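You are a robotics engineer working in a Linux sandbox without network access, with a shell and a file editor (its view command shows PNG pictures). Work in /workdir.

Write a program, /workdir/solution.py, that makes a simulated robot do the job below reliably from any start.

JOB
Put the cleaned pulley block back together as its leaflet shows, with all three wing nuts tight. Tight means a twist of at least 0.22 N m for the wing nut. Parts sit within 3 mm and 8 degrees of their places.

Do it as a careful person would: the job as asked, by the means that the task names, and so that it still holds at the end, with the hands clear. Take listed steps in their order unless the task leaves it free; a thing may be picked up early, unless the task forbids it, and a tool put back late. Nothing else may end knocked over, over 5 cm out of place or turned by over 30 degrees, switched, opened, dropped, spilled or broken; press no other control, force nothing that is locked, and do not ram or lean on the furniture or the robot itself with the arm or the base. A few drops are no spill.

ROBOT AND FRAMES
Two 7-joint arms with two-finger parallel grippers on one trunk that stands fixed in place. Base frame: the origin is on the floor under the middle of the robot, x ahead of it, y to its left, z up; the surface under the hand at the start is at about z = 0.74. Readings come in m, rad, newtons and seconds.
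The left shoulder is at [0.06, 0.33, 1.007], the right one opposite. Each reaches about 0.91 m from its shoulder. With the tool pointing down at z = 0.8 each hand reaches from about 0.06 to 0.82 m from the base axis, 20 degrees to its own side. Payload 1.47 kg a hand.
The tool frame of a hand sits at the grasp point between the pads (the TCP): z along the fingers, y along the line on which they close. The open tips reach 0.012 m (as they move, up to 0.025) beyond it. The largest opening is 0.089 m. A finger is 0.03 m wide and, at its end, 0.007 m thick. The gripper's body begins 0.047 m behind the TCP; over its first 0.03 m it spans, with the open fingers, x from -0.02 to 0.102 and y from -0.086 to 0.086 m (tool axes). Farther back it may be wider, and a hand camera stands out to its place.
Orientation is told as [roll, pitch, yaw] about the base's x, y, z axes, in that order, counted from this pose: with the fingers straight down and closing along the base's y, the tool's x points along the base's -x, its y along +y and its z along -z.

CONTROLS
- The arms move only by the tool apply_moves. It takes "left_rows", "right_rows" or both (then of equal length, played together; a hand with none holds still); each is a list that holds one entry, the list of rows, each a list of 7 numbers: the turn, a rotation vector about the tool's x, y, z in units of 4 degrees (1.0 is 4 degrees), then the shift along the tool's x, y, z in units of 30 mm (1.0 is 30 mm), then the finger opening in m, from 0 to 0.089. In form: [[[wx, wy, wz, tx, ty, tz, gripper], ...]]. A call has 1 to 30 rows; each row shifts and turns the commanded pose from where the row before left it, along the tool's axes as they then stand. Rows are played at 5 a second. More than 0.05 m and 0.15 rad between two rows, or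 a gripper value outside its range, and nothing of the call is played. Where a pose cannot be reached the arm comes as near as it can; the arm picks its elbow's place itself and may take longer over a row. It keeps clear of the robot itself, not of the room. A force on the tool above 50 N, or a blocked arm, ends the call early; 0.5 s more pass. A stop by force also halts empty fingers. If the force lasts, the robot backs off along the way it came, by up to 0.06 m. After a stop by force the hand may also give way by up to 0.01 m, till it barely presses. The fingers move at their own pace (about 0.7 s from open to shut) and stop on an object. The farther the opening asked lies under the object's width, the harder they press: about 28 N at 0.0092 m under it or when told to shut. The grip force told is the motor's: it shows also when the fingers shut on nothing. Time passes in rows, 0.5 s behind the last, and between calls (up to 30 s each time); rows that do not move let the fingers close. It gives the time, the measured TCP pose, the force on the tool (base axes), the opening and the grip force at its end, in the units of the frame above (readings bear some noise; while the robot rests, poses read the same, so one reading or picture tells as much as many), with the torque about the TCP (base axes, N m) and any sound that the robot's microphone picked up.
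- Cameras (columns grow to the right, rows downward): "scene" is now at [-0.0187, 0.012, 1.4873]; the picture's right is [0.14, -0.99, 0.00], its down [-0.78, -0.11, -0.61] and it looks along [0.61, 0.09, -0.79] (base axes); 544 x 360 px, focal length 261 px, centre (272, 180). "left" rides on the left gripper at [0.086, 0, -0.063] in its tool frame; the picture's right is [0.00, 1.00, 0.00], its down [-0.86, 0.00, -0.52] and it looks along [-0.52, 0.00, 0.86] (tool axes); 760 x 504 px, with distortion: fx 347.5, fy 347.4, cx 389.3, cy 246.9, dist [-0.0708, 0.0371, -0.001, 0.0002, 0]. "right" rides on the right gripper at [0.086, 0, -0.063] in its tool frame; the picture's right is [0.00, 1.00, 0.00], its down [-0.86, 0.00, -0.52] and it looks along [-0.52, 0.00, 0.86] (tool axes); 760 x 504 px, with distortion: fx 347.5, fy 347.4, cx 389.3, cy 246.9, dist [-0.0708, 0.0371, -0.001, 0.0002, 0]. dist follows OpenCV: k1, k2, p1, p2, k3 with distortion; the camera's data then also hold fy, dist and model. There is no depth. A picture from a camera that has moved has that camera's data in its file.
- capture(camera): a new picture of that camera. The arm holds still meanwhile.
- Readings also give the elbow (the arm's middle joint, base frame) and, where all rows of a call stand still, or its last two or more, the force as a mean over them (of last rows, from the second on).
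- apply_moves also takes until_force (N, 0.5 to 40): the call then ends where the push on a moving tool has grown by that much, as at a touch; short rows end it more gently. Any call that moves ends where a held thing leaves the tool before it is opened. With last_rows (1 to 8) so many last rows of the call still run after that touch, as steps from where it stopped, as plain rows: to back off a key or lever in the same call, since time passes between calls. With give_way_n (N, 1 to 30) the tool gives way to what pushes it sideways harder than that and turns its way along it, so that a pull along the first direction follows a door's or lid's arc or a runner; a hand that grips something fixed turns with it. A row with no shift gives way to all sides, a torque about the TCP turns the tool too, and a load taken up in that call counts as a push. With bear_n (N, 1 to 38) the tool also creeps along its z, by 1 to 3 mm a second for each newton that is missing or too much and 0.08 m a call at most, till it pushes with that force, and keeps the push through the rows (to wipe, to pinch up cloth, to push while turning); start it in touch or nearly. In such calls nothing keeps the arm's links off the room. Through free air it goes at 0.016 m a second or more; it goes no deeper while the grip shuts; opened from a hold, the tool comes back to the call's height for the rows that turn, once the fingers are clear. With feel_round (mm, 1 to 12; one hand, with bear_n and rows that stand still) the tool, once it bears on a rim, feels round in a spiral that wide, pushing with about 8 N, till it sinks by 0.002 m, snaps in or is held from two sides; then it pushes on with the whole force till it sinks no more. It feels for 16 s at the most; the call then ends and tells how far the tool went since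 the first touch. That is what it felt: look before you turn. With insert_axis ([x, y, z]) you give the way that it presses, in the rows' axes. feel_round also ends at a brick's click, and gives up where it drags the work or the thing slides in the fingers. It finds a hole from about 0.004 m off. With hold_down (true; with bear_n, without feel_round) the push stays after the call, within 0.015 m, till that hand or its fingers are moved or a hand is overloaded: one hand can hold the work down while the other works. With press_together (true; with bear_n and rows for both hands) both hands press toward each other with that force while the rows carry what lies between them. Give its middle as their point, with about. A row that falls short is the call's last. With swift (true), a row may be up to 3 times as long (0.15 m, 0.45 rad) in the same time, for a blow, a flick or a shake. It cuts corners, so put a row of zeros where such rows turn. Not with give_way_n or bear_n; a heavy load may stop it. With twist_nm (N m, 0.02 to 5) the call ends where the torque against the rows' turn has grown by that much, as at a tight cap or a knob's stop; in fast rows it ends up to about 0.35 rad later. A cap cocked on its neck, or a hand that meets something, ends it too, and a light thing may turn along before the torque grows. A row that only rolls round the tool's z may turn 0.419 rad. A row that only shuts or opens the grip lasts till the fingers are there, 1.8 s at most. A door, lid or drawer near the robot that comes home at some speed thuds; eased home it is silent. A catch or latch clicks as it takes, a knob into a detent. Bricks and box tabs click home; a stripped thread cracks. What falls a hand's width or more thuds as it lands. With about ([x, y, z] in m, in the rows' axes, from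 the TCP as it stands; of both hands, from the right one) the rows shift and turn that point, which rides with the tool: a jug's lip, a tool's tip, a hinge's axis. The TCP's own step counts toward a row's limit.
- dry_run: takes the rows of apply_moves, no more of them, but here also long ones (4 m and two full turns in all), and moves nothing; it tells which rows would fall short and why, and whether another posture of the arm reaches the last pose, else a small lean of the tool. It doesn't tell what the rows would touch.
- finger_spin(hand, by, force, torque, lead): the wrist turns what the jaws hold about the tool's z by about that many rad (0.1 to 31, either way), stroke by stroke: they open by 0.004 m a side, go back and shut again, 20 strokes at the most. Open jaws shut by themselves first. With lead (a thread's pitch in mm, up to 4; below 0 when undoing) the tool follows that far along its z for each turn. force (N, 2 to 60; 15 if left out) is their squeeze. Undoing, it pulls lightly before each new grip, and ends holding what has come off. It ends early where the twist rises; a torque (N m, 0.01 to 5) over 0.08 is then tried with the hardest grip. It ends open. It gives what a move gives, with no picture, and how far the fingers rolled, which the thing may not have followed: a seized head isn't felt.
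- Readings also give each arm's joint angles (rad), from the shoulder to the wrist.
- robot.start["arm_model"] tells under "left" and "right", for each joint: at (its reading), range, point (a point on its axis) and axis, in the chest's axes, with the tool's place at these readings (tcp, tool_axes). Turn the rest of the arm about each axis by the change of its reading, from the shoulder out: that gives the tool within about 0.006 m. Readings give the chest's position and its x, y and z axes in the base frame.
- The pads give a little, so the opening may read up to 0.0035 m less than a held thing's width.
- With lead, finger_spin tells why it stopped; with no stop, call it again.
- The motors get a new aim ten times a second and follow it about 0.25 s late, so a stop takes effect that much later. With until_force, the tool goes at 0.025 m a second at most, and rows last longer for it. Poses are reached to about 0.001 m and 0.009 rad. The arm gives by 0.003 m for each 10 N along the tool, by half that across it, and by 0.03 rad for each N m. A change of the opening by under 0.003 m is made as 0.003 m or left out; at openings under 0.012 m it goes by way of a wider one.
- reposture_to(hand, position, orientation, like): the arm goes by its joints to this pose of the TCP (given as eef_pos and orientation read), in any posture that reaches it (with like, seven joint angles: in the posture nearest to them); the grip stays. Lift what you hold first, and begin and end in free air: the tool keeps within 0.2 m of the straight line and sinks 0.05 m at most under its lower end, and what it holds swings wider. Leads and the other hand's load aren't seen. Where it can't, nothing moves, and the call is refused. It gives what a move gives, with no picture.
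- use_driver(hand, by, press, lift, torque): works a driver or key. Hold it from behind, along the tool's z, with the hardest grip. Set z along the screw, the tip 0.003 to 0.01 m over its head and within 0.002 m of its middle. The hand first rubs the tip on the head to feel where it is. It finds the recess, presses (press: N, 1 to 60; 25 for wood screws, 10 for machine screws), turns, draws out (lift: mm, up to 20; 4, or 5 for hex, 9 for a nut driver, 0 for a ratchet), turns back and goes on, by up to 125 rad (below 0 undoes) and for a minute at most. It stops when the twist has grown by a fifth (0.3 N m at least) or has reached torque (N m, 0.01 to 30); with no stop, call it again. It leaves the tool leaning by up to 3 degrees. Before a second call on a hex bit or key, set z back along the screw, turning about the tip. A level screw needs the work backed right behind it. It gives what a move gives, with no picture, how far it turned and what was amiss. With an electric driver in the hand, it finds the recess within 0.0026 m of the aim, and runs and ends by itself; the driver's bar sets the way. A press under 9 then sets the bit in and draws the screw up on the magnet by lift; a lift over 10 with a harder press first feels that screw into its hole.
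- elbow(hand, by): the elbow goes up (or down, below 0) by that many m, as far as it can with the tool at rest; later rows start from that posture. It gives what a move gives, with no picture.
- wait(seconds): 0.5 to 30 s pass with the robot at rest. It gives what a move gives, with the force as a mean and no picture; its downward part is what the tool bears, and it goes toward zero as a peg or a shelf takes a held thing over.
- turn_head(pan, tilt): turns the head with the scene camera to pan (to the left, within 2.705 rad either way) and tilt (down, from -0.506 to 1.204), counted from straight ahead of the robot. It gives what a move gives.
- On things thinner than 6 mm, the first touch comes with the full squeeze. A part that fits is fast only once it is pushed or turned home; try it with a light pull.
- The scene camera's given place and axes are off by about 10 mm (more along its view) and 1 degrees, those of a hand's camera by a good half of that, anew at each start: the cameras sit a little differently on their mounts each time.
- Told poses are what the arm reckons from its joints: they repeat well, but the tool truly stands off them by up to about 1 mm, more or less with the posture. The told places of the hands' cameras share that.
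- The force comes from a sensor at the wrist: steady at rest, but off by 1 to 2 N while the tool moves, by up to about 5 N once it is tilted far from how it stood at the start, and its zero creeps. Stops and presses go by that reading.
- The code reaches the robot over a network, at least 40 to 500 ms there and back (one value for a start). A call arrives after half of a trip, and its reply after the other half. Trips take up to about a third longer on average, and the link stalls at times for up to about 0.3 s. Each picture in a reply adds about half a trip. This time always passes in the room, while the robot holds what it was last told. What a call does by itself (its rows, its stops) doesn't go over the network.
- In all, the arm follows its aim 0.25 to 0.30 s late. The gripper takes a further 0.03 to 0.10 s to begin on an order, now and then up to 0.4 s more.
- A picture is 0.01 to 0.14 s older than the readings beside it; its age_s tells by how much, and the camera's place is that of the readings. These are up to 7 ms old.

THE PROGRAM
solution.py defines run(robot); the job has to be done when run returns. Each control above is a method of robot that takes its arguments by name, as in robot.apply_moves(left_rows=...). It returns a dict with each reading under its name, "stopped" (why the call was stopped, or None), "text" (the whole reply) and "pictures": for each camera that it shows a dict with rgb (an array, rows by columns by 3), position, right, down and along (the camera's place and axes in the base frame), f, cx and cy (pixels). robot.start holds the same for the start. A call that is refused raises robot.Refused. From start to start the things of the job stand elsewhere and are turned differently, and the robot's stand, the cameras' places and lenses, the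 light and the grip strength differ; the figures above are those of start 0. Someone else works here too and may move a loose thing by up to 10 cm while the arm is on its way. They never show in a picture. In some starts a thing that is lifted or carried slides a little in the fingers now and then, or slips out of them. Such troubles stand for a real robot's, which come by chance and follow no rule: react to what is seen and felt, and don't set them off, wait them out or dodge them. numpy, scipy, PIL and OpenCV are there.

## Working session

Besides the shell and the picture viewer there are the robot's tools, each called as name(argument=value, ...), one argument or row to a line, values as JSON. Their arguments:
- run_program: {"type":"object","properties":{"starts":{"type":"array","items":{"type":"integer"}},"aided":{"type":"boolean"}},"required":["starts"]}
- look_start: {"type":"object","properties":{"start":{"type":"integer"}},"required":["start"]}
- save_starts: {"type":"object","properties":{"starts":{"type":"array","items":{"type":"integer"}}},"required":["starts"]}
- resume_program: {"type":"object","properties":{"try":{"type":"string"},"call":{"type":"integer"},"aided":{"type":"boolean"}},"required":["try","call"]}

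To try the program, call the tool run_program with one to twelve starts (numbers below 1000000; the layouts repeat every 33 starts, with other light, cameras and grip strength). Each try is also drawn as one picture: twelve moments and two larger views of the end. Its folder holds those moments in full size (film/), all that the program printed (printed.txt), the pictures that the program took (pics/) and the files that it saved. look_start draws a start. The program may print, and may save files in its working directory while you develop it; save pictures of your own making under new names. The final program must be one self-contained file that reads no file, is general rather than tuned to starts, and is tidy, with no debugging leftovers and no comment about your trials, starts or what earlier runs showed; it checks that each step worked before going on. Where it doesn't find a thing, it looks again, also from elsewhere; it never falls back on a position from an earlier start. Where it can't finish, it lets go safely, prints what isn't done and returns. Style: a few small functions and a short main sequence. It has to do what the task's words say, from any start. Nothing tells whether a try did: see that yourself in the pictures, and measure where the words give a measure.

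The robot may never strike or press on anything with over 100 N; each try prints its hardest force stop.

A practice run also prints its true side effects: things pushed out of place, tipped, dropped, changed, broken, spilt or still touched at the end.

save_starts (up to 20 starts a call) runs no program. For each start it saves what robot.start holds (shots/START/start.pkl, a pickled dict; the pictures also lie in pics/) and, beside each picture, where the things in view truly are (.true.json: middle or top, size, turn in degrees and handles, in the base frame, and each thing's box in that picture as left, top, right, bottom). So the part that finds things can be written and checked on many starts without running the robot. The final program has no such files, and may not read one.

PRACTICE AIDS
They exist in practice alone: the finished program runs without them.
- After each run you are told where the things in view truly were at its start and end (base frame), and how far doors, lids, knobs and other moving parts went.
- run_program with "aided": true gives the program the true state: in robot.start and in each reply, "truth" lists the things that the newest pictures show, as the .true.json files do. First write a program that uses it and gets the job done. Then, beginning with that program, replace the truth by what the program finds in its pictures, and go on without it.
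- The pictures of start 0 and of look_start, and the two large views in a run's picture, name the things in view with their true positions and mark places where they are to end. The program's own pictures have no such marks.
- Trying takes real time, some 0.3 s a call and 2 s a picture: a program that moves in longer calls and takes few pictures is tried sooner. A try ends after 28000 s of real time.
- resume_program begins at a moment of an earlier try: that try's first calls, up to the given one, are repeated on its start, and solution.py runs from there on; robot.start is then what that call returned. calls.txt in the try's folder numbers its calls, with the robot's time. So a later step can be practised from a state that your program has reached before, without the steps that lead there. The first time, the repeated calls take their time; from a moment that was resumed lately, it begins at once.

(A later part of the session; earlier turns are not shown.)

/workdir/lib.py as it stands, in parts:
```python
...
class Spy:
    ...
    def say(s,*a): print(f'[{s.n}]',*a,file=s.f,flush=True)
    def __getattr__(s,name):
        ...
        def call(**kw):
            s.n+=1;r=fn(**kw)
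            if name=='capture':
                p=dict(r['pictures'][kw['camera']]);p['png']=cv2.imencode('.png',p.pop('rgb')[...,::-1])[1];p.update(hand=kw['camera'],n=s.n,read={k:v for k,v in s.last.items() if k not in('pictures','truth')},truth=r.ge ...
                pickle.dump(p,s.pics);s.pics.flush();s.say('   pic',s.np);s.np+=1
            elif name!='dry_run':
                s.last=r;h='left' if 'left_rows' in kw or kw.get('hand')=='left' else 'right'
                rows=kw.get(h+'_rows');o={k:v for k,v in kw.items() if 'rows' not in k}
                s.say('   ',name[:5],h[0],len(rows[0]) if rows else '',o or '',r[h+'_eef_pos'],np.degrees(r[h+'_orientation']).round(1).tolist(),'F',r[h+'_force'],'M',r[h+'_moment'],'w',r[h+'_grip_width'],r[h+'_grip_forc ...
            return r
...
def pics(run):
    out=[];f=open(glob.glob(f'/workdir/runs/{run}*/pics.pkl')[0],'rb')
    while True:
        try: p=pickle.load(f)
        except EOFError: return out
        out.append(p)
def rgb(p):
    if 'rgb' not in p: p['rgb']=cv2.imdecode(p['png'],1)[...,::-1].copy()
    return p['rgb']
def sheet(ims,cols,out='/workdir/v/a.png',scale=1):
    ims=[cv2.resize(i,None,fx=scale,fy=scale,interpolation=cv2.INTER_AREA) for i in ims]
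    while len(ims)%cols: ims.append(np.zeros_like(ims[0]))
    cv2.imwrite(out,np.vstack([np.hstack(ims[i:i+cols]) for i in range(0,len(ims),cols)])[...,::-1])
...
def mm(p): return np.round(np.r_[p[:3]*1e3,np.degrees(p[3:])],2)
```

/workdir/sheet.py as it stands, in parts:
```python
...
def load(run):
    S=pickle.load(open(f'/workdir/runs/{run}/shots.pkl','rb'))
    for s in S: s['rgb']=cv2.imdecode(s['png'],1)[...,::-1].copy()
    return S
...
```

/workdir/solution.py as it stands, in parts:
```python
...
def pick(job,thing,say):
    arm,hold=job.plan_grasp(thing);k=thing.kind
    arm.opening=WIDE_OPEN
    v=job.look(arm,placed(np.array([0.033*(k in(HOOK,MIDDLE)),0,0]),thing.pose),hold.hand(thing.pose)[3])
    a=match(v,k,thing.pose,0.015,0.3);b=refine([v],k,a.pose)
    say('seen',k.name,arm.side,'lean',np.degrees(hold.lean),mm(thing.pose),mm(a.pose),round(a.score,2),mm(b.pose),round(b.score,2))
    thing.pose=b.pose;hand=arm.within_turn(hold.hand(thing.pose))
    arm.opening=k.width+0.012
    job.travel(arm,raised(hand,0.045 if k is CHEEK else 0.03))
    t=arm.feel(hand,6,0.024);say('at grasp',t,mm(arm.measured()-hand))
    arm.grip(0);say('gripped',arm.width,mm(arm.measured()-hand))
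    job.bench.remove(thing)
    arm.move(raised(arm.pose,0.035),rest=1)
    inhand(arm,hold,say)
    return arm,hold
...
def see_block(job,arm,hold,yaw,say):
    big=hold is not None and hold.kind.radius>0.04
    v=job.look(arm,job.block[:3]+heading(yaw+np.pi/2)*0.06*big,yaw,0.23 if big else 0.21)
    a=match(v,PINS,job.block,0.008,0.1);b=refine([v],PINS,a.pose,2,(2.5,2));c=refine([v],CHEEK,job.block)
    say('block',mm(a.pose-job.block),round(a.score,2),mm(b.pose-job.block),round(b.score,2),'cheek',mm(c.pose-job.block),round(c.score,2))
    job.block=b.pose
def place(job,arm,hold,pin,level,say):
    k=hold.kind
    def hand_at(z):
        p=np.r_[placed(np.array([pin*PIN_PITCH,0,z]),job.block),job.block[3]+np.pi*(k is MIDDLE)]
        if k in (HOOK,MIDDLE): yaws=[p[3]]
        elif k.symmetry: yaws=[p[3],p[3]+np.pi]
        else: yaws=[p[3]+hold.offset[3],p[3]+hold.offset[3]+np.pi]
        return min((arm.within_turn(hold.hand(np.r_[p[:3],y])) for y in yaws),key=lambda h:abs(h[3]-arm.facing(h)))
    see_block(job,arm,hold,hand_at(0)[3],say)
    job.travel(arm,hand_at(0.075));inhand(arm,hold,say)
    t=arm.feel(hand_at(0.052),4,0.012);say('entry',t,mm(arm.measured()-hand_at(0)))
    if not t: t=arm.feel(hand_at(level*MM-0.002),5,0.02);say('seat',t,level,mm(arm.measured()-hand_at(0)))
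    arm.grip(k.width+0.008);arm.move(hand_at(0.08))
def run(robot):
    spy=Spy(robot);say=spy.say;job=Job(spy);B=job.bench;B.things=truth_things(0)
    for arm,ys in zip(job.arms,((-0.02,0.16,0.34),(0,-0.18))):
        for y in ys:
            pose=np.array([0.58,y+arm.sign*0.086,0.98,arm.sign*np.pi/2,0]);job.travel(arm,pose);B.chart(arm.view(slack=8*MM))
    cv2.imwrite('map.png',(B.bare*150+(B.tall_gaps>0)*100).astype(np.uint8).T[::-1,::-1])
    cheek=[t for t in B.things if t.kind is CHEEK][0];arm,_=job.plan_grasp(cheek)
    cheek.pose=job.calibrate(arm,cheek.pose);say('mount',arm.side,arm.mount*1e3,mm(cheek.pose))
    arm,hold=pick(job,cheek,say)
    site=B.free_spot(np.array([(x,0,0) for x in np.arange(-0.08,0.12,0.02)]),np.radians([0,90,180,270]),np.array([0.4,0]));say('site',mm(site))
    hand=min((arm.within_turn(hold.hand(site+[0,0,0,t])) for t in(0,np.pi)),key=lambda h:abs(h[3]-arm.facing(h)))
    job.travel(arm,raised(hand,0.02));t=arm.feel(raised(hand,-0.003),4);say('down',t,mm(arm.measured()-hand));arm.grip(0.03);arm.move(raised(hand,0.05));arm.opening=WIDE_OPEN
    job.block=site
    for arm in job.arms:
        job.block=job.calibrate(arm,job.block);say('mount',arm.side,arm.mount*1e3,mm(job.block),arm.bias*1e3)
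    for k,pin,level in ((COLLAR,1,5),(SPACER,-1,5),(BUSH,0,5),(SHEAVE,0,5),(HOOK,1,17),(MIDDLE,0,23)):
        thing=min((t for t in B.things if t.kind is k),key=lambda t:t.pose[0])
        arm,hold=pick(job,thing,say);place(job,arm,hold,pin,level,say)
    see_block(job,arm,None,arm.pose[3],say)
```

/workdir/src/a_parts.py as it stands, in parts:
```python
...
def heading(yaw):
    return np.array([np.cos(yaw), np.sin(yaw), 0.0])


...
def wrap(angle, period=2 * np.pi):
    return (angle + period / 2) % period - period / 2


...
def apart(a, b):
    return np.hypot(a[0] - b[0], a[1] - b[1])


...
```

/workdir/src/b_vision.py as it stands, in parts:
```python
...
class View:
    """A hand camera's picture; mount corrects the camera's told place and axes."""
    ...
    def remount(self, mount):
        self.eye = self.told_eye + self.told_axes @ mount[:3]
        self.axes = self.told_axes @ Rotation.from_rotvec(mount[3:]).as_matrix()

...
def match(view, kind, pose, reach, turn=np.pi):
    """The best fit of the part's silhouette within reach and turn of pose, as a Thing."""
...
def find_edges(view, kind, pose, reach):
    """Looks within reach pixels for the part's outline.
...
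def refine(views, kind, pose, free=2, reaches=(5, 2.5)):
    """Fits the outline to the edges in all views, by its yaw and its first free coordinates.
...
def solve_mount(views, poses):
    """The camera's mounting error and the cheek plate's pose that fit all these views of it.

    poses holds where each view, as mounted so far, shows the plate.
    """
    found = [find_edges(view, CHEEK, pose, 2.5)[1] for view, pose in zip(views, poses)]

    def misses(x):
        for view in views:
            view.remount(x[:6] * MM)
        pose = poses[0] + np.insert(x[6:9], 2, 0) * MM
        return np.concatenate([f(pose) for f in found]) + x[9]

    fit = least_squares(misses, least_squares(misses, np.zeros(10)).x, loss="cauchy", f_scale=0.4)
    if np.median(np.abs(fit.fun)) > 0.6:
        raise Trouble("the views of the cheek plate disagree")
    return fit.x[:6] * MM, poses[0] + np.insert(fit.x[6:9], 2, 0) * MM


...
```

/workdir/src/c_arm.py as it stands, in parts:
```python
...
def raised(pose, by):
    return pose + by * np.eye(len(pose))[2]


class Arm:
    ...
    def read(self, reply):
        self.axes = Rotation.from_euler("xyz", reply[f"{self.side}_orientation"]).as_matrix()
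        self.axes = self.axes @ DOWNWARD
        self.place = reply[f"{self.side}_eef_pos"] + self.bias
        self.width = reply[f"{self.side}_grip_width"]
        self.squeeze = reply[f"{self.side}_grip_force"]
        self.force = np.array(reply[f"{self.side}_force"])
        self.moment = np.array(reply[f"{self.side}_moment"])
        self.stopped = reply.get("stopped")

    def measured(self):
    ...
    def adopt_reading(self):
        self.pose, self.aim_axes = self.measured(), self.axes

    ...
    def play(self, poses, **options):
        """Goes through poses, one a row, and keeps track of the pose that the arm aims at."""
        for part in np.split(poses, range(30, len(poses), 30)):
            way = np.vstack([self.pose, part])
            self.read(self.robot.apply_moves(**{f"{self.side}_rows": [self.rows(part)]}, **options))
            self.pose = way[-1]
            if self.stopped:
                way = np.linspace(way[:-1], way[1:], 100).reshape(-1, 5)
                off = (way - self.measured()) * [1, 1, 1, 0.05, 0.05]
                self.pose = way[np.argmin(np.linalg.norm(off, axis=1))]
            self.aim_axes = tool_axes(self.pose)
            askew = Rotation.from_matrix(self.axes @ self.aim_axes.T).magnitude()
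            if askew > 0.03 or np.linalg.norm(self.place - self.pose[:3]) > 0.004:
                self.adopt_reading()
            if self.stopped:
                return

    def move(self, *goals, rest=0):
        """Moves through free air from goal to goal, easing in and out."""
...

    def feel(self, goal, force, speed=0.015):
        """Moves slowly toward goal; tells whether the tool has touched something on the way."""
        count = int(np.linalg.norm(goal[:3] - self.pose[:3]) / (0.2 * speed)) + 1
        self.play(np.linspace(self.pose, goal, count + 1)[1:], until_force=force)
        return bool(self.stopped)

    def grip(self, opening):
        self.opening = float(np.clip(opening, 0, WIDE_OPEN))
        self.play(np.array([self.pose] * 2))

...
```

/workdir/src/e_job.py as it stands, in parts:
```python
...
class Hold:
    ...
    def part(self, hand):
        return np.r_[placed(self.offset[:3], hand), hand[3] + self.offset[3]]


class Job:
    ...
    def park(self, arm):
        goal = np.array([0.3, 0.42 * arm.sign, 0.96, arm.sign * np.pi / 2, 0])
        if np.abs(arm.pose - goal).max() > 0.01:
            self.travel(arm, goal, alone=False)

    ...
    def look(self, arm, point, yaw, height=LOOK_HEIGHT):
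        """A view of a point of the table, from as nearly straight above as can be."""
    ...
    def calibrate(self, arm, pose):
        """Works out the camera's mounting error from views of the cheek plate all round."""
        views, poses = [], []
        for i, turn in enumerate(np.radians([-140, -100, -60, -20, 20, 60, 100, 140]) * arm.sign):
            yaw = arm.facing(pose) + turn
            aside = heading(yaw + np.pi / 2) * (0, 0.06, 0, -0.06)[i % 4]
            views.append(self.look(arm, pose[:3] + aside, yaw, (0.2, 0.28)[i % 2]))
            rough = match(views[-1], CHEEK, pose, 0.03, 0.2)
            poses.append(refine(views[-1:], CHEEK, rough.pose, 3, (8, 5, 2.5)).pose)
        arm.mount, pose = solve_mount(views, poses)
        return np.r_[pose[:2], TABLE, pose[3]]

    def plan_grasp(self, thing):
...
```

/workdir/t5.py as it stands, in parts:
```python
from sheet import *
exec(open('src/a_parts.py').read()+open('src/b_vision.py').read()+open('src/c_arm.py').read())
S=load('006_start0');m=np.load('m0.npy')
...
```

View /workdir/runs/009_start0/film.png

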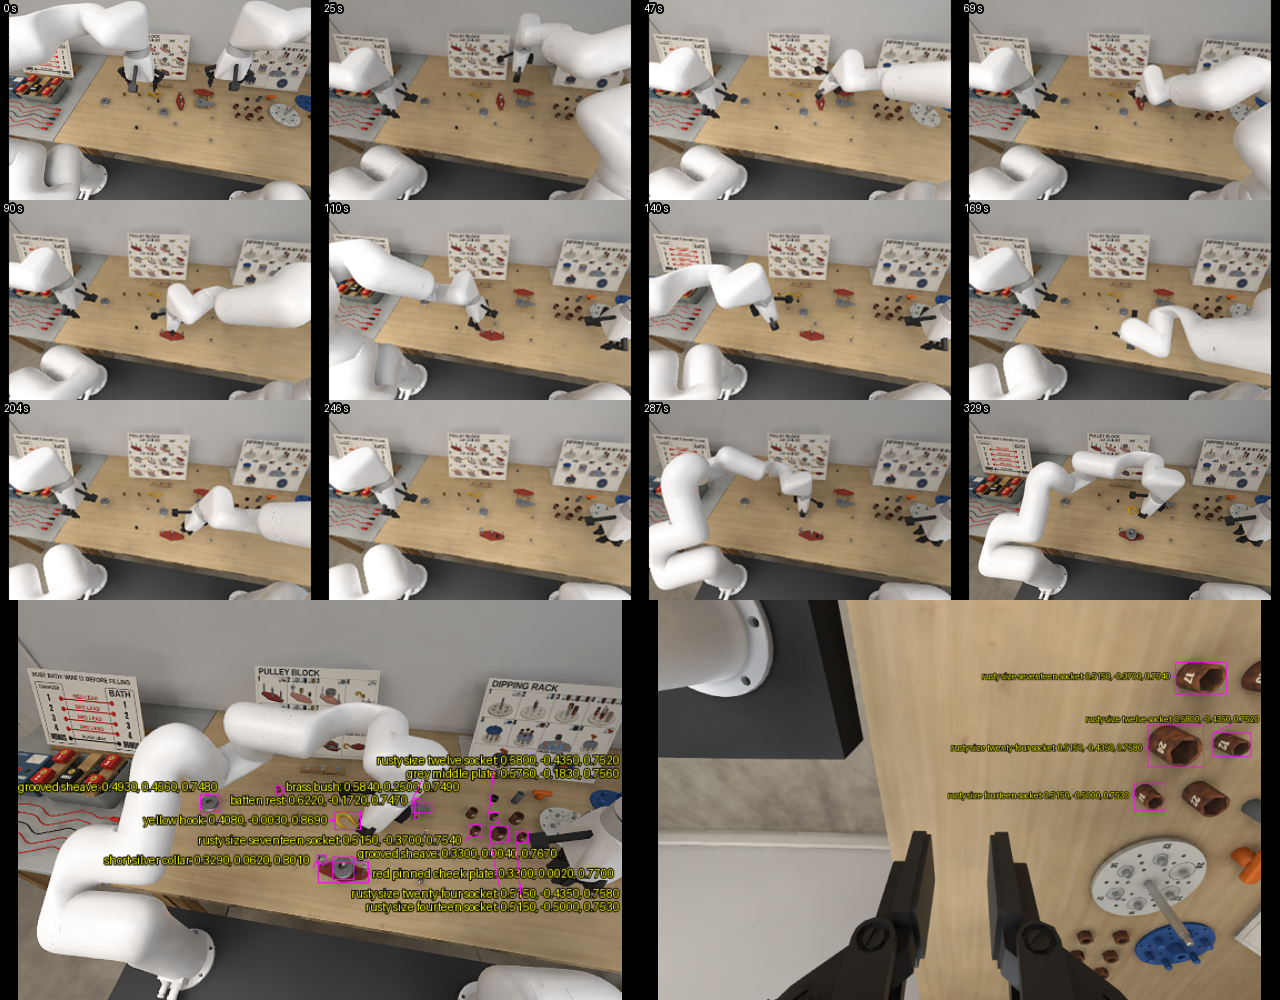

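```bash
cd /workdir && cat > t6.py <<'EOF'
from lib import *
P=pics('009')
for i,p in enumerate(P):
    h=p['hand'];r=p['read'];print(i,p['n'],h[0],r[h+'_eef_pos'],np.degrees(r[h+'_orientation']).round(0),r[h+'_joint angles'],r[h+'_elbow'])
print(P[0]['read'].keys())
d=pickle.load(open('shots/0/start.pkl','rb'));print([j['range'] for j in d['arm_model']['left']['joints']] if 'joints' in d['arm_model']['left'] else d['arm_model']['left'])
sheet([rgb(P[i]) for i in list(range(14,22))+[32,36,40,44]],4,scale=0.6)
EOF
python3 t6.py
```

```text
0 3 l [0.58, 0.0659, 0.9797] [ 0.  0. 90.] [0.885, 0.428, -0.527, 1.501, 0.222, 1.274, -1.239] [0.1841, 0.2212, 1.2551]
1 5 l [0.5801, 0.2462, 0.9794] [ 0.  0. 90.] [0.705, 0.218, -0.6, 1.777, 0.133, 1.189, -1.506] [0.1601, 0.284, 1.2839]
2 7 l [0.5804, 0.4256, 0.9797] [ 0.  0. 90.] [0.485, 0.251, -0.745, 1.765, 0.182, 1.197, -1.881] [0.174, 0.31, 1.2811]
3 10 r [0.5802, -0.0862, 0.9798] [  0.   0. -90.] [0.949, 0.412, -0.635, 1.55, 0.251, 1.262, -1.292] [0.1762, -0.2209, 1.2591]
4 12 r [0.5803, -0.2662, 0.9796] [  0.   0. -90.] [0.81, 0.23, -0.759, 1.791, 0.171, 1.187, -1.569] [0.1581, -0.2802, 1.2837]
5 14 r [0.619, -0.0653, 0.8519] [  0.  20. -40.] [0.579, 0.813, -0.389, 1.232, 0.576, 1.391, -2.356] [0.2771, -0.2121, 1.1729]
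6 16 r [0.6579, -0.0344, 0.9314] [  0.  20. -50.] [0.476, 0.96, -0.353, 0.745, 0.604, 1.628, -2.042] [0.3069, -0.223, 1.1352]
7 18 r [0.5743, -0.0871, 0.8523] [ -0.  20. -89.] [0.806, 0.452, -0.522, 1.888, 0.744, 0.881, -1.731] [0.1959, -0.2259, 1.251]
8 20 r [0.4902, -0.0356, 0.9319] [  -0.   20. -130.] [1.199, 0.016, -0.625, 2.248, 0.216, 0.559, -0.469] [0.106, -0.2969, 1.299]
9 22 r [0.5158, -0.0388, 0.8521] [   0.   20. -169.] [1.354, 0.311, -0.754, 2.241, 0.15, 0.358, 0.34] [0.1222, -0.215, 1.2739]
10 24 r [0.4927, -0.0511, 0.932] [  0.  20. 151.] [1.817, 0.248, -1.187, 2.091, -0.131, 0.82, 1.253] [0.0851, -0.2297, 1.2861]
11 26 r [0.5533, 0.0273, 0.8518] [  0.  20. 110.] [1.332, 0.899, -0.885, 1.396, 0.34, 1.213, 1.716] [0.1589, -0.097, 1.163]
12 28 r [0.6199, 0.0102, 0.9325] [ -0.  20. 101.] [0.99, 1.04, -0.852, 0.784, 0.365, 1.611, 1.813] [0.2408, -0.1261, 1.126]
13 30 r [0.5149, -0.0359, 0.8623] [   0.   20. -171.] [1.358, 0.286, -0.754, 2.225, 0.066, 0.398, 0.449] [0.1198, -0.2212, 1.277]
14 41 l [0.3887, -0.0113, 0.8502] [  0.  20. -11.] [1.182, 0.431, -0.52, 1.855, 0.389, 1.257, -2.847] [0.146, 0.1879, 1.2539]
15 43 l [0.3526, 0.0808, 0.9308] [ 0. 20. 29.] [1.173, -0.14, -0.614, 2.274, 0.246, 1.162, -2.178] [0.089, 0.34, 1.3029]
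16 45 l [0.3514, 0.0555, 0.8506] [ 0. 20. 69.] [1.157, -0.089, -0.527, 2.536, 0.497, 0.653, -1.695] [0.092, 0.3231, 1.303]
17 47 l [0.3672, 0.0755, 0.9304] [ -0.  20. 109.] [0.93, -0.394, -0.312, 2.628, 0.14, 0.606, -0.717] [0.0329, 0.3931, 1.2969]
18 49 l [0.2707, 0.0003, 0.851] [  0.  20. 179.] [0.36, -0.204, 0.757, 2.639, -0.347, 0.515, 1.396] [0.0269, 0.3042, 1.302]
19 51 l [0.2822, -0.0684, 0.9306] [   0.   20. -171.] [0.347, -0.079, 0.84, 2.255, -0.363, 0.892, 1.567] [0.0581, 0.289, 1.3018]
20 53 l [0.2918, -0.0451, 0.8512] [  -0.   20. -131.] [0.41, 0.25, 0.778, 2.159, -0.562, 1.052, 2.389] [0.145, 0.2529, 1.2819]
21 55 l [0.2695, -0.0585, 0.9306] [ -0.  20. -91.] [0.487, 0.255, 0.73, 1.873, -0.291, 1.422, 2.876] [0.142, 0.2469, 1.2809]
22 59 r [0.3895, 0.0097, 0.8519] [ 0. 20. 11.] [2.915, -0.723, -1.998, 1.855, -0.443, 1.274, -2.236] [0.2759, -0.331, 1.2119]
23 61 r [0.4125, 0.0222, 0.9312] [  0.  20. -29.] [2.754, -0.506, -1.936, 1.878, -0.145, 1.168, -1.772] [0.2249, -0.3449, 1.2539]
24 63 r [0.3523, -0.0562, 0.8517] [ -0.  20. -69.] [1.826, -0.239, -1.208, 2.557, 0.204, 0.592, -1.482] [0.1199, -0.3671, 1.296]
25 65 r [0.286, -0.0387, 0.9316] [  0.  20. -79.] [1.435, -0.55, -0.648, 2.655, -0.063, 0.724, -0.89] [0.0752, -0.4511, 1.2789]
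26 67 r [0.2724, -0.0008, 0.8514] [   0.   20. -179.] [0.67, -0.159, 0.435, 2.625, -0.48, 0.552, 1.491] [0.047, -0.3121, 1.3039]
27 69 r [0.2635, -0.0499, 0.9312] [ -0.  20. 171.] [0.791, -0.487, 0.318, 2.646, -0.244, 0.86, 1.396] [-0.017, -0.385, 1.289]
28 71 r [0.2929, 0.045, 0.8521] [ -0.  20. 130.] [0.667, 0.199, 0.501, 2.171, -0.482, 1.012, 2.334] [0.1251, -0.2472, 1.285]
29 73 r [0.3903, 0.0595, 0.9316] [ 0. 20. 91.] [0.66, 0.417, 0.367, 1.6, -0.33, 1.461, 2.665] [0.1771, -0.2148, 1.2548]
30 76 r [0.4138, -0.0718, 0.8612] [  0.  20. -84.] [0.565, -0.014, -0.038, 2.442, 0.555, 0.637, -1.585] [0.1019, -0.3058, 1.3009]
31 81 r [0.4076, -0.0118, 0.8032] [  0.   0. -84.] [0.686, 0.262, 0.056, 2.234, -0.026, 0.644, -0.911] [0.1562, -0.2482, 1.2759]
32 83 r [0.331, -0.0598, 0.8608] [ -0.  20. -90.] [0.681, -0.229, 0.024, 2.688, 0.562, 0.525, -1.335] [0.0468, -0.3391, 1.304]
33 85 r [0.3306, 0.057, 0.8429] [  0.   0. -90.] [0.717, 0.187, 0.246, 2.206, -0.063, 0.754, -0.559] [0.1299, -0.252, 1.286]
34 90 r [0.3357, 0.1435, 0.8612] [  0.  20. -97.] [0.689, 0.239, 0.333, 2.203, 0.188, 0.4, -0.611] [0.1401, -0.2421, 1.2801]
35 95 r [0.3437, 0.2025, 0.8034] [  0.   0. -97.] [0.916, 0.642, 0.201, 1.639, -0.157, 0.874, -0.269] [0.1839, -0.1521, 1.2109]
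36 97 r [0.3299, -0.0574, 0.8615] [  0.  20. -90.] [0.62, -0.232, 0.098, 2.69, 0.6, 0.522, -1.349] [0.044, -0.3348, 1.3039]
37 99 r [0.331, -0.0519, 0.8428] [  0.   0. -92.] [0.504, -0.07, 0.295, 2.513, 0.033, 0.693, -0.759] [0.079, -0.3021, 1.3031]
38 105 l [0.5687, 0.4084, 0.8602] [ 0. 20. 94.] [1.723, -1.065, -1.703, 1.911, -0.775, 1.157, -1.227] [0.151, 0.5791, 1.1429]
39 110 l [0.573, 0.3493, 0.8025] [ 0.  0. 94.] [2.021, -0.911, -1.885, 1.984, -1.014, 1.08, -0.888] [0.2099, 0.5251, 1.1738]
40 112 l [0.3341, 0.063, 0.8611] [-0. 20. 87.] [1.927, -0.817, -1.367, 2.648, -0.859, 0.675, -0.365] [0.1801, 0.505, 1.2149]
41 114 l [0.3295, 0.0024, 0.8431] [-0.  0. 92.] [2.562, -0.504, -1.644, 2.346, -0.679, 0.874, -0.159] [0.21, 0.3658, 1.2621]
42 120 l [0.4781, 0.1251, 0.8604] [-0. 20. 86.] [2.047, -0.888, -1.628, 2.276, -0.775, 0.836, -0.761] [0.212, 0.5102, 1.1902]
43 125 l [0.4741, 0.0669, 0.7984] [ 0.  0. 86.] [2.609, -0.771, -1.943, 2.089, -0.918, 0.958, -0.459] [0.2729, 0.3989, 1.2042]
44 127 l [0.3273, 0.0614, 0.8614] [ 0. 20. 92.] [1.89, -0.757, -1.323, 2.681, -0.824, 0.618, -0.297] [0.1689, 0.4961, 1.229]
45 129 l [0.3296, 0.0046, 0.8379] [ 0.  0. 91.] [2.581, -0.45, -1.679, 2.36, -0.625, 0.833, -0.222] [0.2001, 0.3561, 1.268]
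46 135 l [0.6007, 0.2082, 0.8604] [ 0. 20. 93.] [2.183, -0.916, -1.845, 1.892, -0.675, 0.946, -0.958] [0.24, 0.4981, 1.1738]
47 140 l [0.6038, 0.1821, 0.8021] [-0.  0. 90.] [2.543, -0.873, -2.075, 1.78, -0.883, 1.051, -0.757] [0.285, 0.4283, 1.1762]
dict_keys(['stopped', 'text', 'time_s', 'left_eef_pos', 'left_orientation', 'left_force', 'left_mean force', 'left_moment', 'left_grip_width', 'left_grip_force', 'left_joint angles', 'left_elbow', 'right_eef_pos', 'right_orientation', 'right_force', 'right_mean force', 'right_moment', 'right_grip_width', 'right_grip_force', 'right_joint angles', 'right_elbow', "left joints allow a turn about the tool's z of", 'chest position', 'chest axes', 'head pan, tilt'])
{'at': [1.06849, -0.43947, -0.40177, 2.11586, -0.1686, 1.43484, -2.41641], 'range': [[-3.05433, 3.05433], [-2.02458, 2.05949], [-3.05433, 3.05433], [-0.05236, 3.15905], [-3.05433, 3.05433], [-1.65806, 3.10669], [-3.05433, 3.05433]], 'point': [[0.06, 0.33, 0.0], [0.06, 0.33, 0.0], [0.0, 0.4392, 0.2652], [0.039, 0.4108, 0.2857], [0.3096, 0.1889, 0.3154], [0.3096, 0.1889, 0.3154], [0.3666, 0.1384, 0.2185]], 'axis': [[0.0, 0.0, -1.0], [0.8765, 0.4815, 0.0], [0.2048, -0.3728, -0.905], [0.6363, 0.7533, -0.1664], [-0.7422, 0.6565, 0.1344], [0.6625, 0.749, -0.0002], [-0.0007, 0.0009, 1.0]], 'slides': [False, False, False, False, False, False, False], 'tcp': [0.3667, 0.1383, 0.0687], 'tool_axes': [[-1.0, -0.001, -0.0007], [-0.001, 1.0, -0.0009], [0.0007, -0.0009, -1.0]]}
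```

View /workdir/v/a.png

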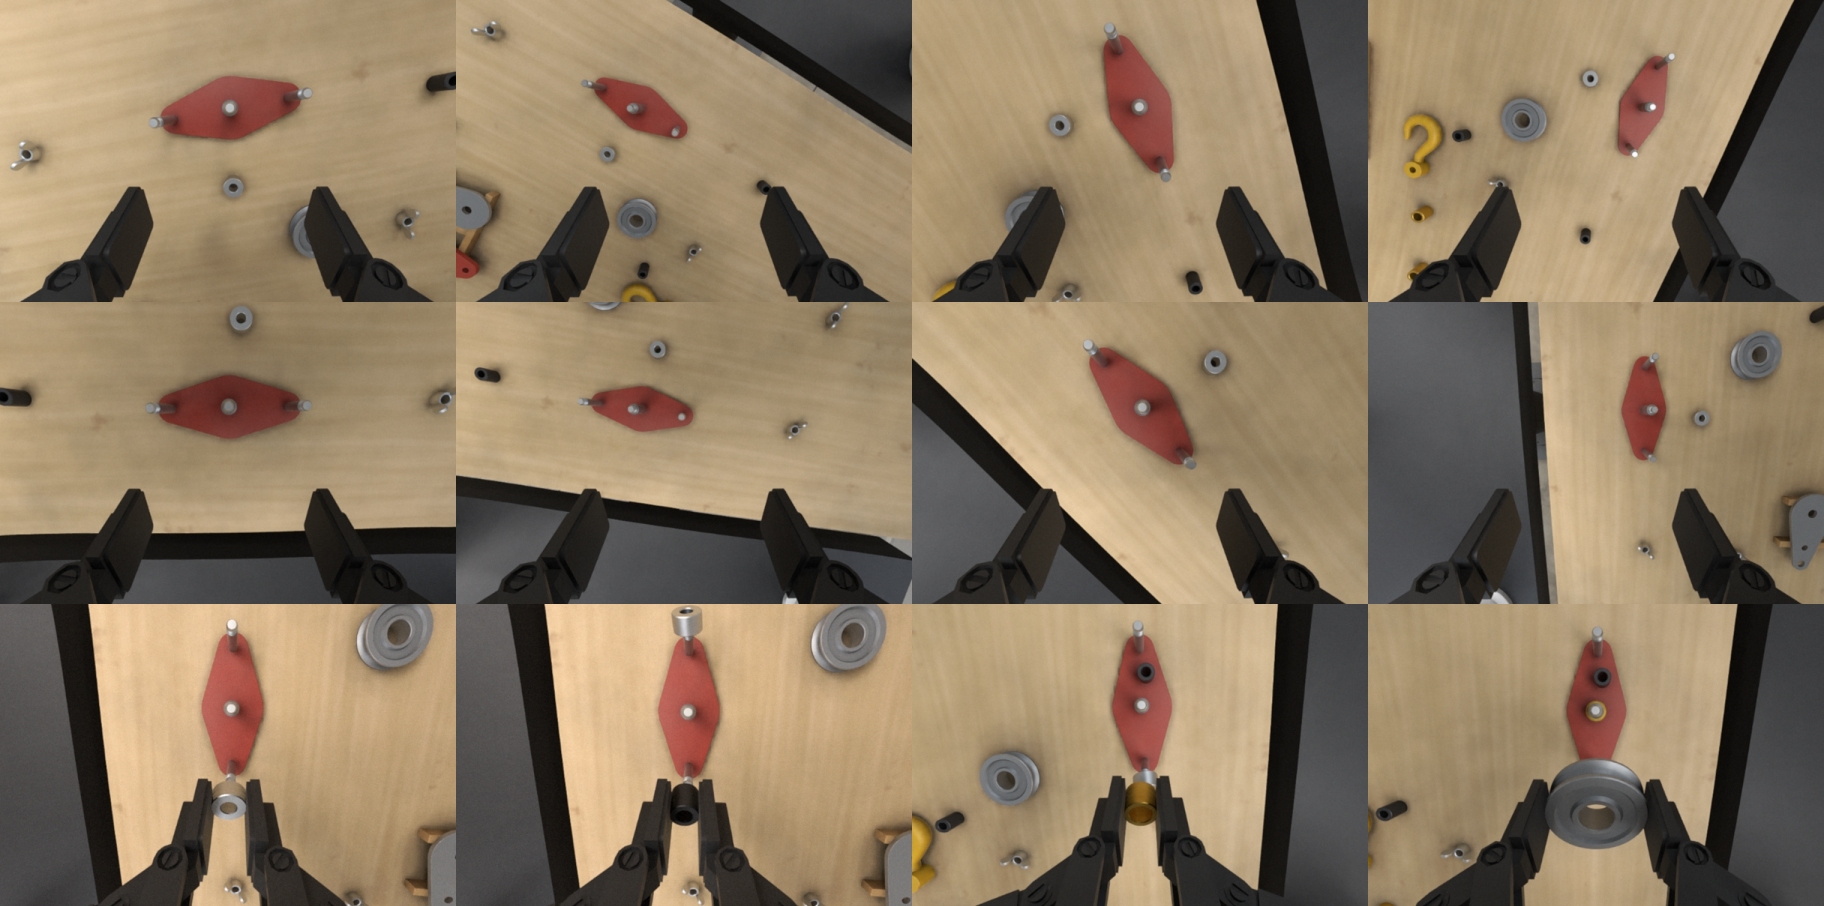

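```bash
cd /workdir && cat > t6.py <<'EOF'
from lib import *
P=pics('009')
for p in P: rgb(p)
def solve(views,poses,bias=True,rounds=1):
    x=np.zeros(10)
    found=[find_edges(v,CHEEK,p,2.5)[1] for v,p in zip(views,poses)]
    p0=np.r_[poses[0][:2],TABLE,poses[0][3]]
    def misses(x):
        for v in views: v.remount(x[:6]*MM)
        pose=p0+np.insert(x[6:9],2,0)*MM
        return np.concatenate([f(pose) for f in found])+x[9]*bias
    fit=least_squares(misses,least_squares(misses,x).x,loss='cauchy',f_scale=0.4)
    misses(fit.x);return fit.x,p0+np.insert(fit.x[6:9],2,0)*MM,np.median(abs(fit.fun))
for idx,pose in((range(5,13),np.array([.574,-.028,TABLE,np.radians(8)])),(range(14,22),np.array([.33,0,TABLE,np.pi/2])),(range(22,30),np.array([.33,0,TABLE,np.pi/2]))):
  for b in (1,0):
    V=[View(P[i],np.zeros(6)) for i in idx];ps=[]
    for v in V:
        t=refine([v],CHEEK,match(v,CHEEK,pose,0.03,0.2).pose,3,(8,5,2.5));ps.append(t.pose)
    x,p,e=solve(V,ps,b);print(x,mm(p),e)
    print(np.array([np.r_[mm(t.pose-p),t.score] for t in (refine([v],CHEEK,p) for v in V)]).T[[0,1,3,4]])
  print(np.array([np.r_[mm(t.pose-p),t.score] for t in (refine([v],PINS,p,2,(2.5,2)) for v in V)]).T[[0,1,3,4]])
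EOF
python3 t6.py
```

```text
[ 3.01  1.1  -0.58 -9.62 -4.93 -9.72  3.13 -0.57  7.87  0.09] [573.47 -27.5  740.     8.36] 0.1782508487255068
[[ 0.17 -0.02 -0.11 -0.05 -0.06 -0.    0.07 -0.06]
 [-0.    0.02  0.02  0.06 -0.08 -0.03  0.01  0.04]
 [ 0.05  0.01 -0.03 -0.03 -0.04 -0.11  0.03  0.11]
 [ 0.95  0.98  0.95  0.94  0.95  0.95  0.95  0.97]]
[  3.01   0.94  -0.31 -10.12  -4.94  -9.78   3.13  -0.57   7.96   0.  ] [573.47 -27.5  740.     8.36] 0.17159106027386667
[[ 0.18  0.07 -0.12 -0.11 -0.07 -0.07  0.07 -0.01]
 [-0.01  0.02  0.01  0.07 -0.08 -0.05  0.01  0.05]
 [ 0.05 -0.01 -0.02 -0.02 -0.05 -0.1   0.04  0.11]
 [ 0.95  0.98  0.95  0.94  0.95  0.95  0.95  0.97]]
[[ 0.41 -0.02 -0.05  0.29 -0.12  0.01  0.11 -0.12]
 [-0.06 -0.21 -0.13 -0.17 -0.03  0.29  0.13  0.43]
 [ 0.01 -0.07  0.01  0.07  0.02 -0.13 -0.04  0.1 ]
 [ 0.96  0.96  0.98  0.87  0.95  0.93  0.92  0.9 ]]
[ 1.99  3.67 -7.41  8.29  8.7   1.21  1.13  3.62  1.03  0.15] [331.6    0.22 740.    90.14] 0.20177427235595038
[[ 0.04 -0.   -0.11  0.11  0.19  0.02 -0.18  0.07]
 [ 0.23 -0.07  0.08  0.12 -0.17 -0.13 -0.06 -0.01]
 [-0.04 -0.04 -0.03  0.04 -0.01  0.04  0.01 -0.04]
 [ 0.95  0.98  0.95  0.97  0.95  0.98  0.95  0.95]]
[ 1.87  3.48 -6.94  7.84  9.26  1.15  1.12  3.62  1.28  0.  ] [331.59   0.22 740.    90.15] 0.21533929877199876
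[[ 0.03 -0.03 -0.1   0.15  0.2  -0.01 -0.18  0.03]
 [ 0.2   0.07  0.12  0.17 -0.18 -0.3  -0.09 -0.03]
 [-0.02 -0.07 -0.01  0.02 -0.02  0.04  0.01 -0.03]
 [ 0.95  0.98  0.95  0.97  0.95  0.98  0.95  0.95]]
[[ 0.09  0.26 -0.04 -0.01  0.19 -0.03 -0.16  0.62]
 [ 0.17 -0.14  0.13  0.09 -0.13  0.21  0.1   0.02]
 [ 0.   -0.07  0.03 -0.01  0.01  0.01  0.04  0.19]
 [ 0.98  0.93  0.99  1.    0.94  0.99  0.88  0.89]]
[  2.87   0.62  -0.68 -11.48  -3.78 -10.41   2.39   1.99   8.67   0.1 ] [330.72  -0.05 740.    90.18] 0.2537626103794426
[[ 0.02 -0.18  0.13 -0.16 -0.02 -0.29  0.32 -0.1 ]
 [ 0.14  0.06 -0.06  0.22 -0.07 -0.4  -0.13  0.23]
 [ 0.05  0.04  0.02 -0.02 -0.03  0.02 -0.03 -0.04]
 [ 0.95  0.97  0.95  0.97  0.95  0.98  0.95  0.95]]
[  2.79   0.57  -0.4  -11.48  -3.43 -10.07   2.39   2.     8.45   0.  ] [330.73  -0.04 740.    90.17] 0.2619086553505058
[[ 0.02 -0.15  0.12 -0.19 -0.04 -0.29  0.32 -0.09]
 [ 0.13  0.14 -0.08  0.22 -0.1  -0.51 -0.15  0.23]
 [ 0.05  0.05  0.01 -0.02 -0.03  0.01 -0.03 -0.05]
 [ 0.95  0.97  0.95  0.97  0.95  0.98  0.95  0.95]]
[[ 0.11 -0.24  0.17  0.27 -0.04 -0.02  0.47 -0.14]
 [ 0.1  -0.13 -0.06  0.07  0.14 -0.02  0.05  0.27]
 [ 0.03  0.05 -0.    0.38 -0.06  0.12 -0.03 -0.06]
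 [ 0.99  1.    0.99  0.87  0.96  0.82  0.92  1.  ]]
```

```bash
cd /workdir && python3 - <<'EOF'
s=open('src/b_vision.py').read()
s=s.replace('''    found = [find_edges(view, CHEEK, pose, 2.5)[1] for view, pose in zip(views, poses)]

    def misses(x):
        for view in views:
            view.remount(x[:6] * MM)
        pose = poses[0] + np.insert(x[6:9], 2, 0) * MM
        return np.concatenate([f(pose) for f in found]) + x[9]
''','''    found = [find_edges(view, CHEEK, pose, 2.5)[1] for view, pose in zip(views, poses)]

    def plate(x):
        return np.insert(poses[0][[0, 1, 3]] + x[6:9] * MM, 2, TABLE)

    def misses(x):
        for view in views:
            view.remount(x[:6] * MM)
        return np.concatenate([f(plate(x)) for f in found]) + x[9]
''').replace("return fit.x[:6] * MM, poses[0] + np.insert(fit.x[6:9], 2, 0) * MM","return fit.x[:6] * MM, plate(fit.x)")
open('src/b_vision.py','w').write(s)

s=open('src/c_arm.py').read()
s=s.replace('''            askew = Rotation.from_matrix(self.axes @ self.aim_axes.T).magnitude()
            if askew > 0.03 or np.linalg.norm(self.place - self.pose[:3]) > 0.004:
                self.adopt_reading()
            if self.stopped:
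                return
''','''            askew = Rotation.from_matrix(self.axes @ self.aim_axes.T).as_rotvec()
            off = self.place - self.pose[:3]
            self.dbg = np.r_[off, askew] * 1e3
            if np.linalg.norm(askew) > 0.03 or np.linalg.norm(off) > 0.004:
                self.adopt_reading()
            elif not self.stopped and np.array_equal(part[-1], poses[-1]):
                self.pose = self.pose + 0.6 * np.r_[off, 0, 0]
                self.aim_axes = Rotation.from_rotvec(0.3 * askew).as_matrix() @ self.aim_axes
            if self.stopped:
                return
''')
s=s.replace('''        self.stopped = reply.get("stopped")
''','''        self.joints = np.array(reply[f"{self.side}_joint angles"])
        self.stopped = reply.get("stopped")
''')
s=s.replace('''    def feel(self''','''    def lift_elbow(self):
        """Brings the elbow back over the line from shoulder to wrist, if it has wandered off."""
        if abs(self.joints[2]) > 1.0:
            self.move(raised(self.pose, max(0.95 - self.pose[2], 0)))
            facing = self.facing(self.pose)
            like = [np.pi - self.sign * facing, self.joints[1], 0, self.joints[3], 0,
                    self.joints[5], self.sign * (self.pose[3] - facing)]
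            try:
                self.read(self.robot.reposture_to(
                    hand=self.side, position=self.pose[:3].tolist(), like=like,
                    orientation=[0, self.pose[4], wrap(self.pose[3])]))
            except self.robot.Refused:
                return
            self.adopt_reading()

    def feel(self''')
open('src/c_arm.py','w').write(s)

s=open('src/e_job.py').read()
s=s.replace("[0.3, 0.42 * arm.sign, 0.96, arm.sign * np.pi / 2, 0]","[0.42, 0.44 * arm.sign, 1.02, arm.sign * np.pi / 2, 0]")
s=s.replace('''        return np.r_[pose[:2], TABLE, pose[3]]
''','''        return pose
''')
open('src/e_job.py','w').write(s)
s=open('src/d_bench.py').read()
s=s.replace("0.065)","0.05)")
open('src/d_bench.py','w').write(s)

s=open('lib.py').read()
s=s.replace("'t',r['time_s'],","'q',np.round(r[h+'_joint angles'],2).tolist(),'t',r['time_s'],")
open('lib.py','w').write(s)

s=open('solution.py').read()
a=s.index("    big=");b=s.index("    a=match(v,PINS")
s=s[:a]+'''    side=heading(yaw+np.pi/2)*(0.04+0.4*(hold.kind.radius if hold else 0))
    point=min((job.block[:3]+s*side-0.012*heading(yaw) for s in(1,-1)),key=lambda p:abs(apart(p,arm.shoulder)-0.5))
    v=job.look(arm,point,yaw,0.24)
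'''+s[b:]
s=s.replace("t=arm.feel(hand_at(0.052),4,0.012);say(","say('dbg',arm.dbg);arm.feel(hand_at(0.064),4,0.015);say('dbg',arm.dbg);t=arm.feel(hand_at(0.052),4,0.012);say(")
s=s.replace("arm.grip(k.width+0.008);arm.move(hand_at(0.08))","arm.grip(k.width+0.008);arm.move(hand_at(0.08));arm.lift_elbow()")
s=s.replace("t=arm.feel(hand,6,0.024);say(","say('dbg',arm.dbg);arm.feel(raised(hand,0.012),6,0.024);say('dbg',arm.dbg);t=arm.feel(hand,6,0.024);say(")
s=s.replace("np.array([0.4,0]))","np.array([0.43,0]))")
s=s.replace("(HOOK,1,17),(MIDDLE,0,23)):","(HOOK,1,17),(MIDDLE,0,23),(SPACER,-1,27),(BUSH,0,27),(SHEAVE,0,27)):")
s+="    pickle.dump((job.block,[(a.mount,a.bias) for a in job.arms],B.bare,B.tall_gaps,[(KINDS.index(t.kind),t.pose) for t in B.things]),open('state.pkl','wb'))\n"
open('solution.py','w').write(s)
EOF
cat > lg <<'EOF'
#!/bin/bash
grep -v '^\[[0-9]*\]    ' /workdir/runs/$1*/log.txt
EOF
chmod +x lg
```

```text
(no output)
```

run_program(
  starts=[0],
)

```text
start 0: the program ran to its end; ended at 526 s after 236 calls; force stops 0; side effects: none; picture: runs/010_start0/film.png
truly, at the start (base frame, m): red pinned cheek plate middle [0.574, -0.028, 0.77], turned -172.0 degrees; grooved sheave middle [0.493, 0.456, 0.748], turned -153.0 degrees; brass bush middle [0.572, 0.35, 0.749], turned -41.0 degrees; tall black spacer middle [0.343, 0.203, 0.749], turned -127.0 degrees; short silver collar middle [0.891, -0.135, 0.746], turned 176.0 degrees; grooved sheave middle [0.474, 0.067, 0.748], turned 86.0 degrees; brass bush middle [0.584, 0.25, 0.749], turned -171.0 degrees; tall black spacer middle [0.551, 0.115, 0.749], turned -68.0 degrees; short silver collar middle [0.408, -0.012, 0.746], turned -39.0 degrees; yellow hook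 middle [0.604, 0.15, 0.748], turned 93.0 degrees; grey middle plate middle [0.576, -0.183, 0.756], turned -93.0 degrees; red cover plate middle [0.667, -0.174, 0.756], turned -93.0 degrees; wide washer middle [0.696, 0.172, 0.756], turned -85.0 degrees; wide washer middle [0.7, 0.118, 0.756], turned -85.0 degrees; wide washer middle [0.705, 0.063, 0.756], turned -85.0 degrees; wing nut middle [0.484, 0.167, 0.749], turned 167.0 degrees
truly, at the end (base frame, m): red pinned cheek plate middle [0.43, -0.08, 0.77], turned 180.0 degrees; grooved sheave middle [0.43, -0.077, 0.789], turned -65.0 degrees; brass bush middle [0.43, -0.081, 0.775], turned -78.0 degrees; tall black spacer middle [0.375, -0.08, 0.776], turned 14.0 degrees; yellow hook middle [0.518, -0.081, 0.764], turned -179.0 degrees; grey middle plate middle [0.398, -0.08, 0.765], turned 180.0 degrees; red cover plate middle [0.667, -0.174, 0.756], turned -93.0 degrees; wing nut middle [0.484, 0.167, 0.749], turned 167.0 degrees; wing nut middle [0.483, -0.226, 0.749], turned -19.0 degrees; wing nut middle [0.337, -0.209, 0.749], turned -40.0 degrees; rusty size twenty-four socket middle [0.515, -0.435, 0.758], turned -90.0 degrees; rusty size fourteen socket middle [0.515, -0.5, 0.753], turned -90.0 degrees; rusty size seventeen socket middle [0.515, -0.37, 0.754], turned -90.0 degrees; batten rest middle [0.622, -0.172, 0.747], turned -93.0 degrees; rusty size twelve socket middle [0.58, -0.435, 0.752], turned -90.0 degrees; rusty size twenty-two socket middle [0.58, -0.5, 0.756], turned -90.0 degrees
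```

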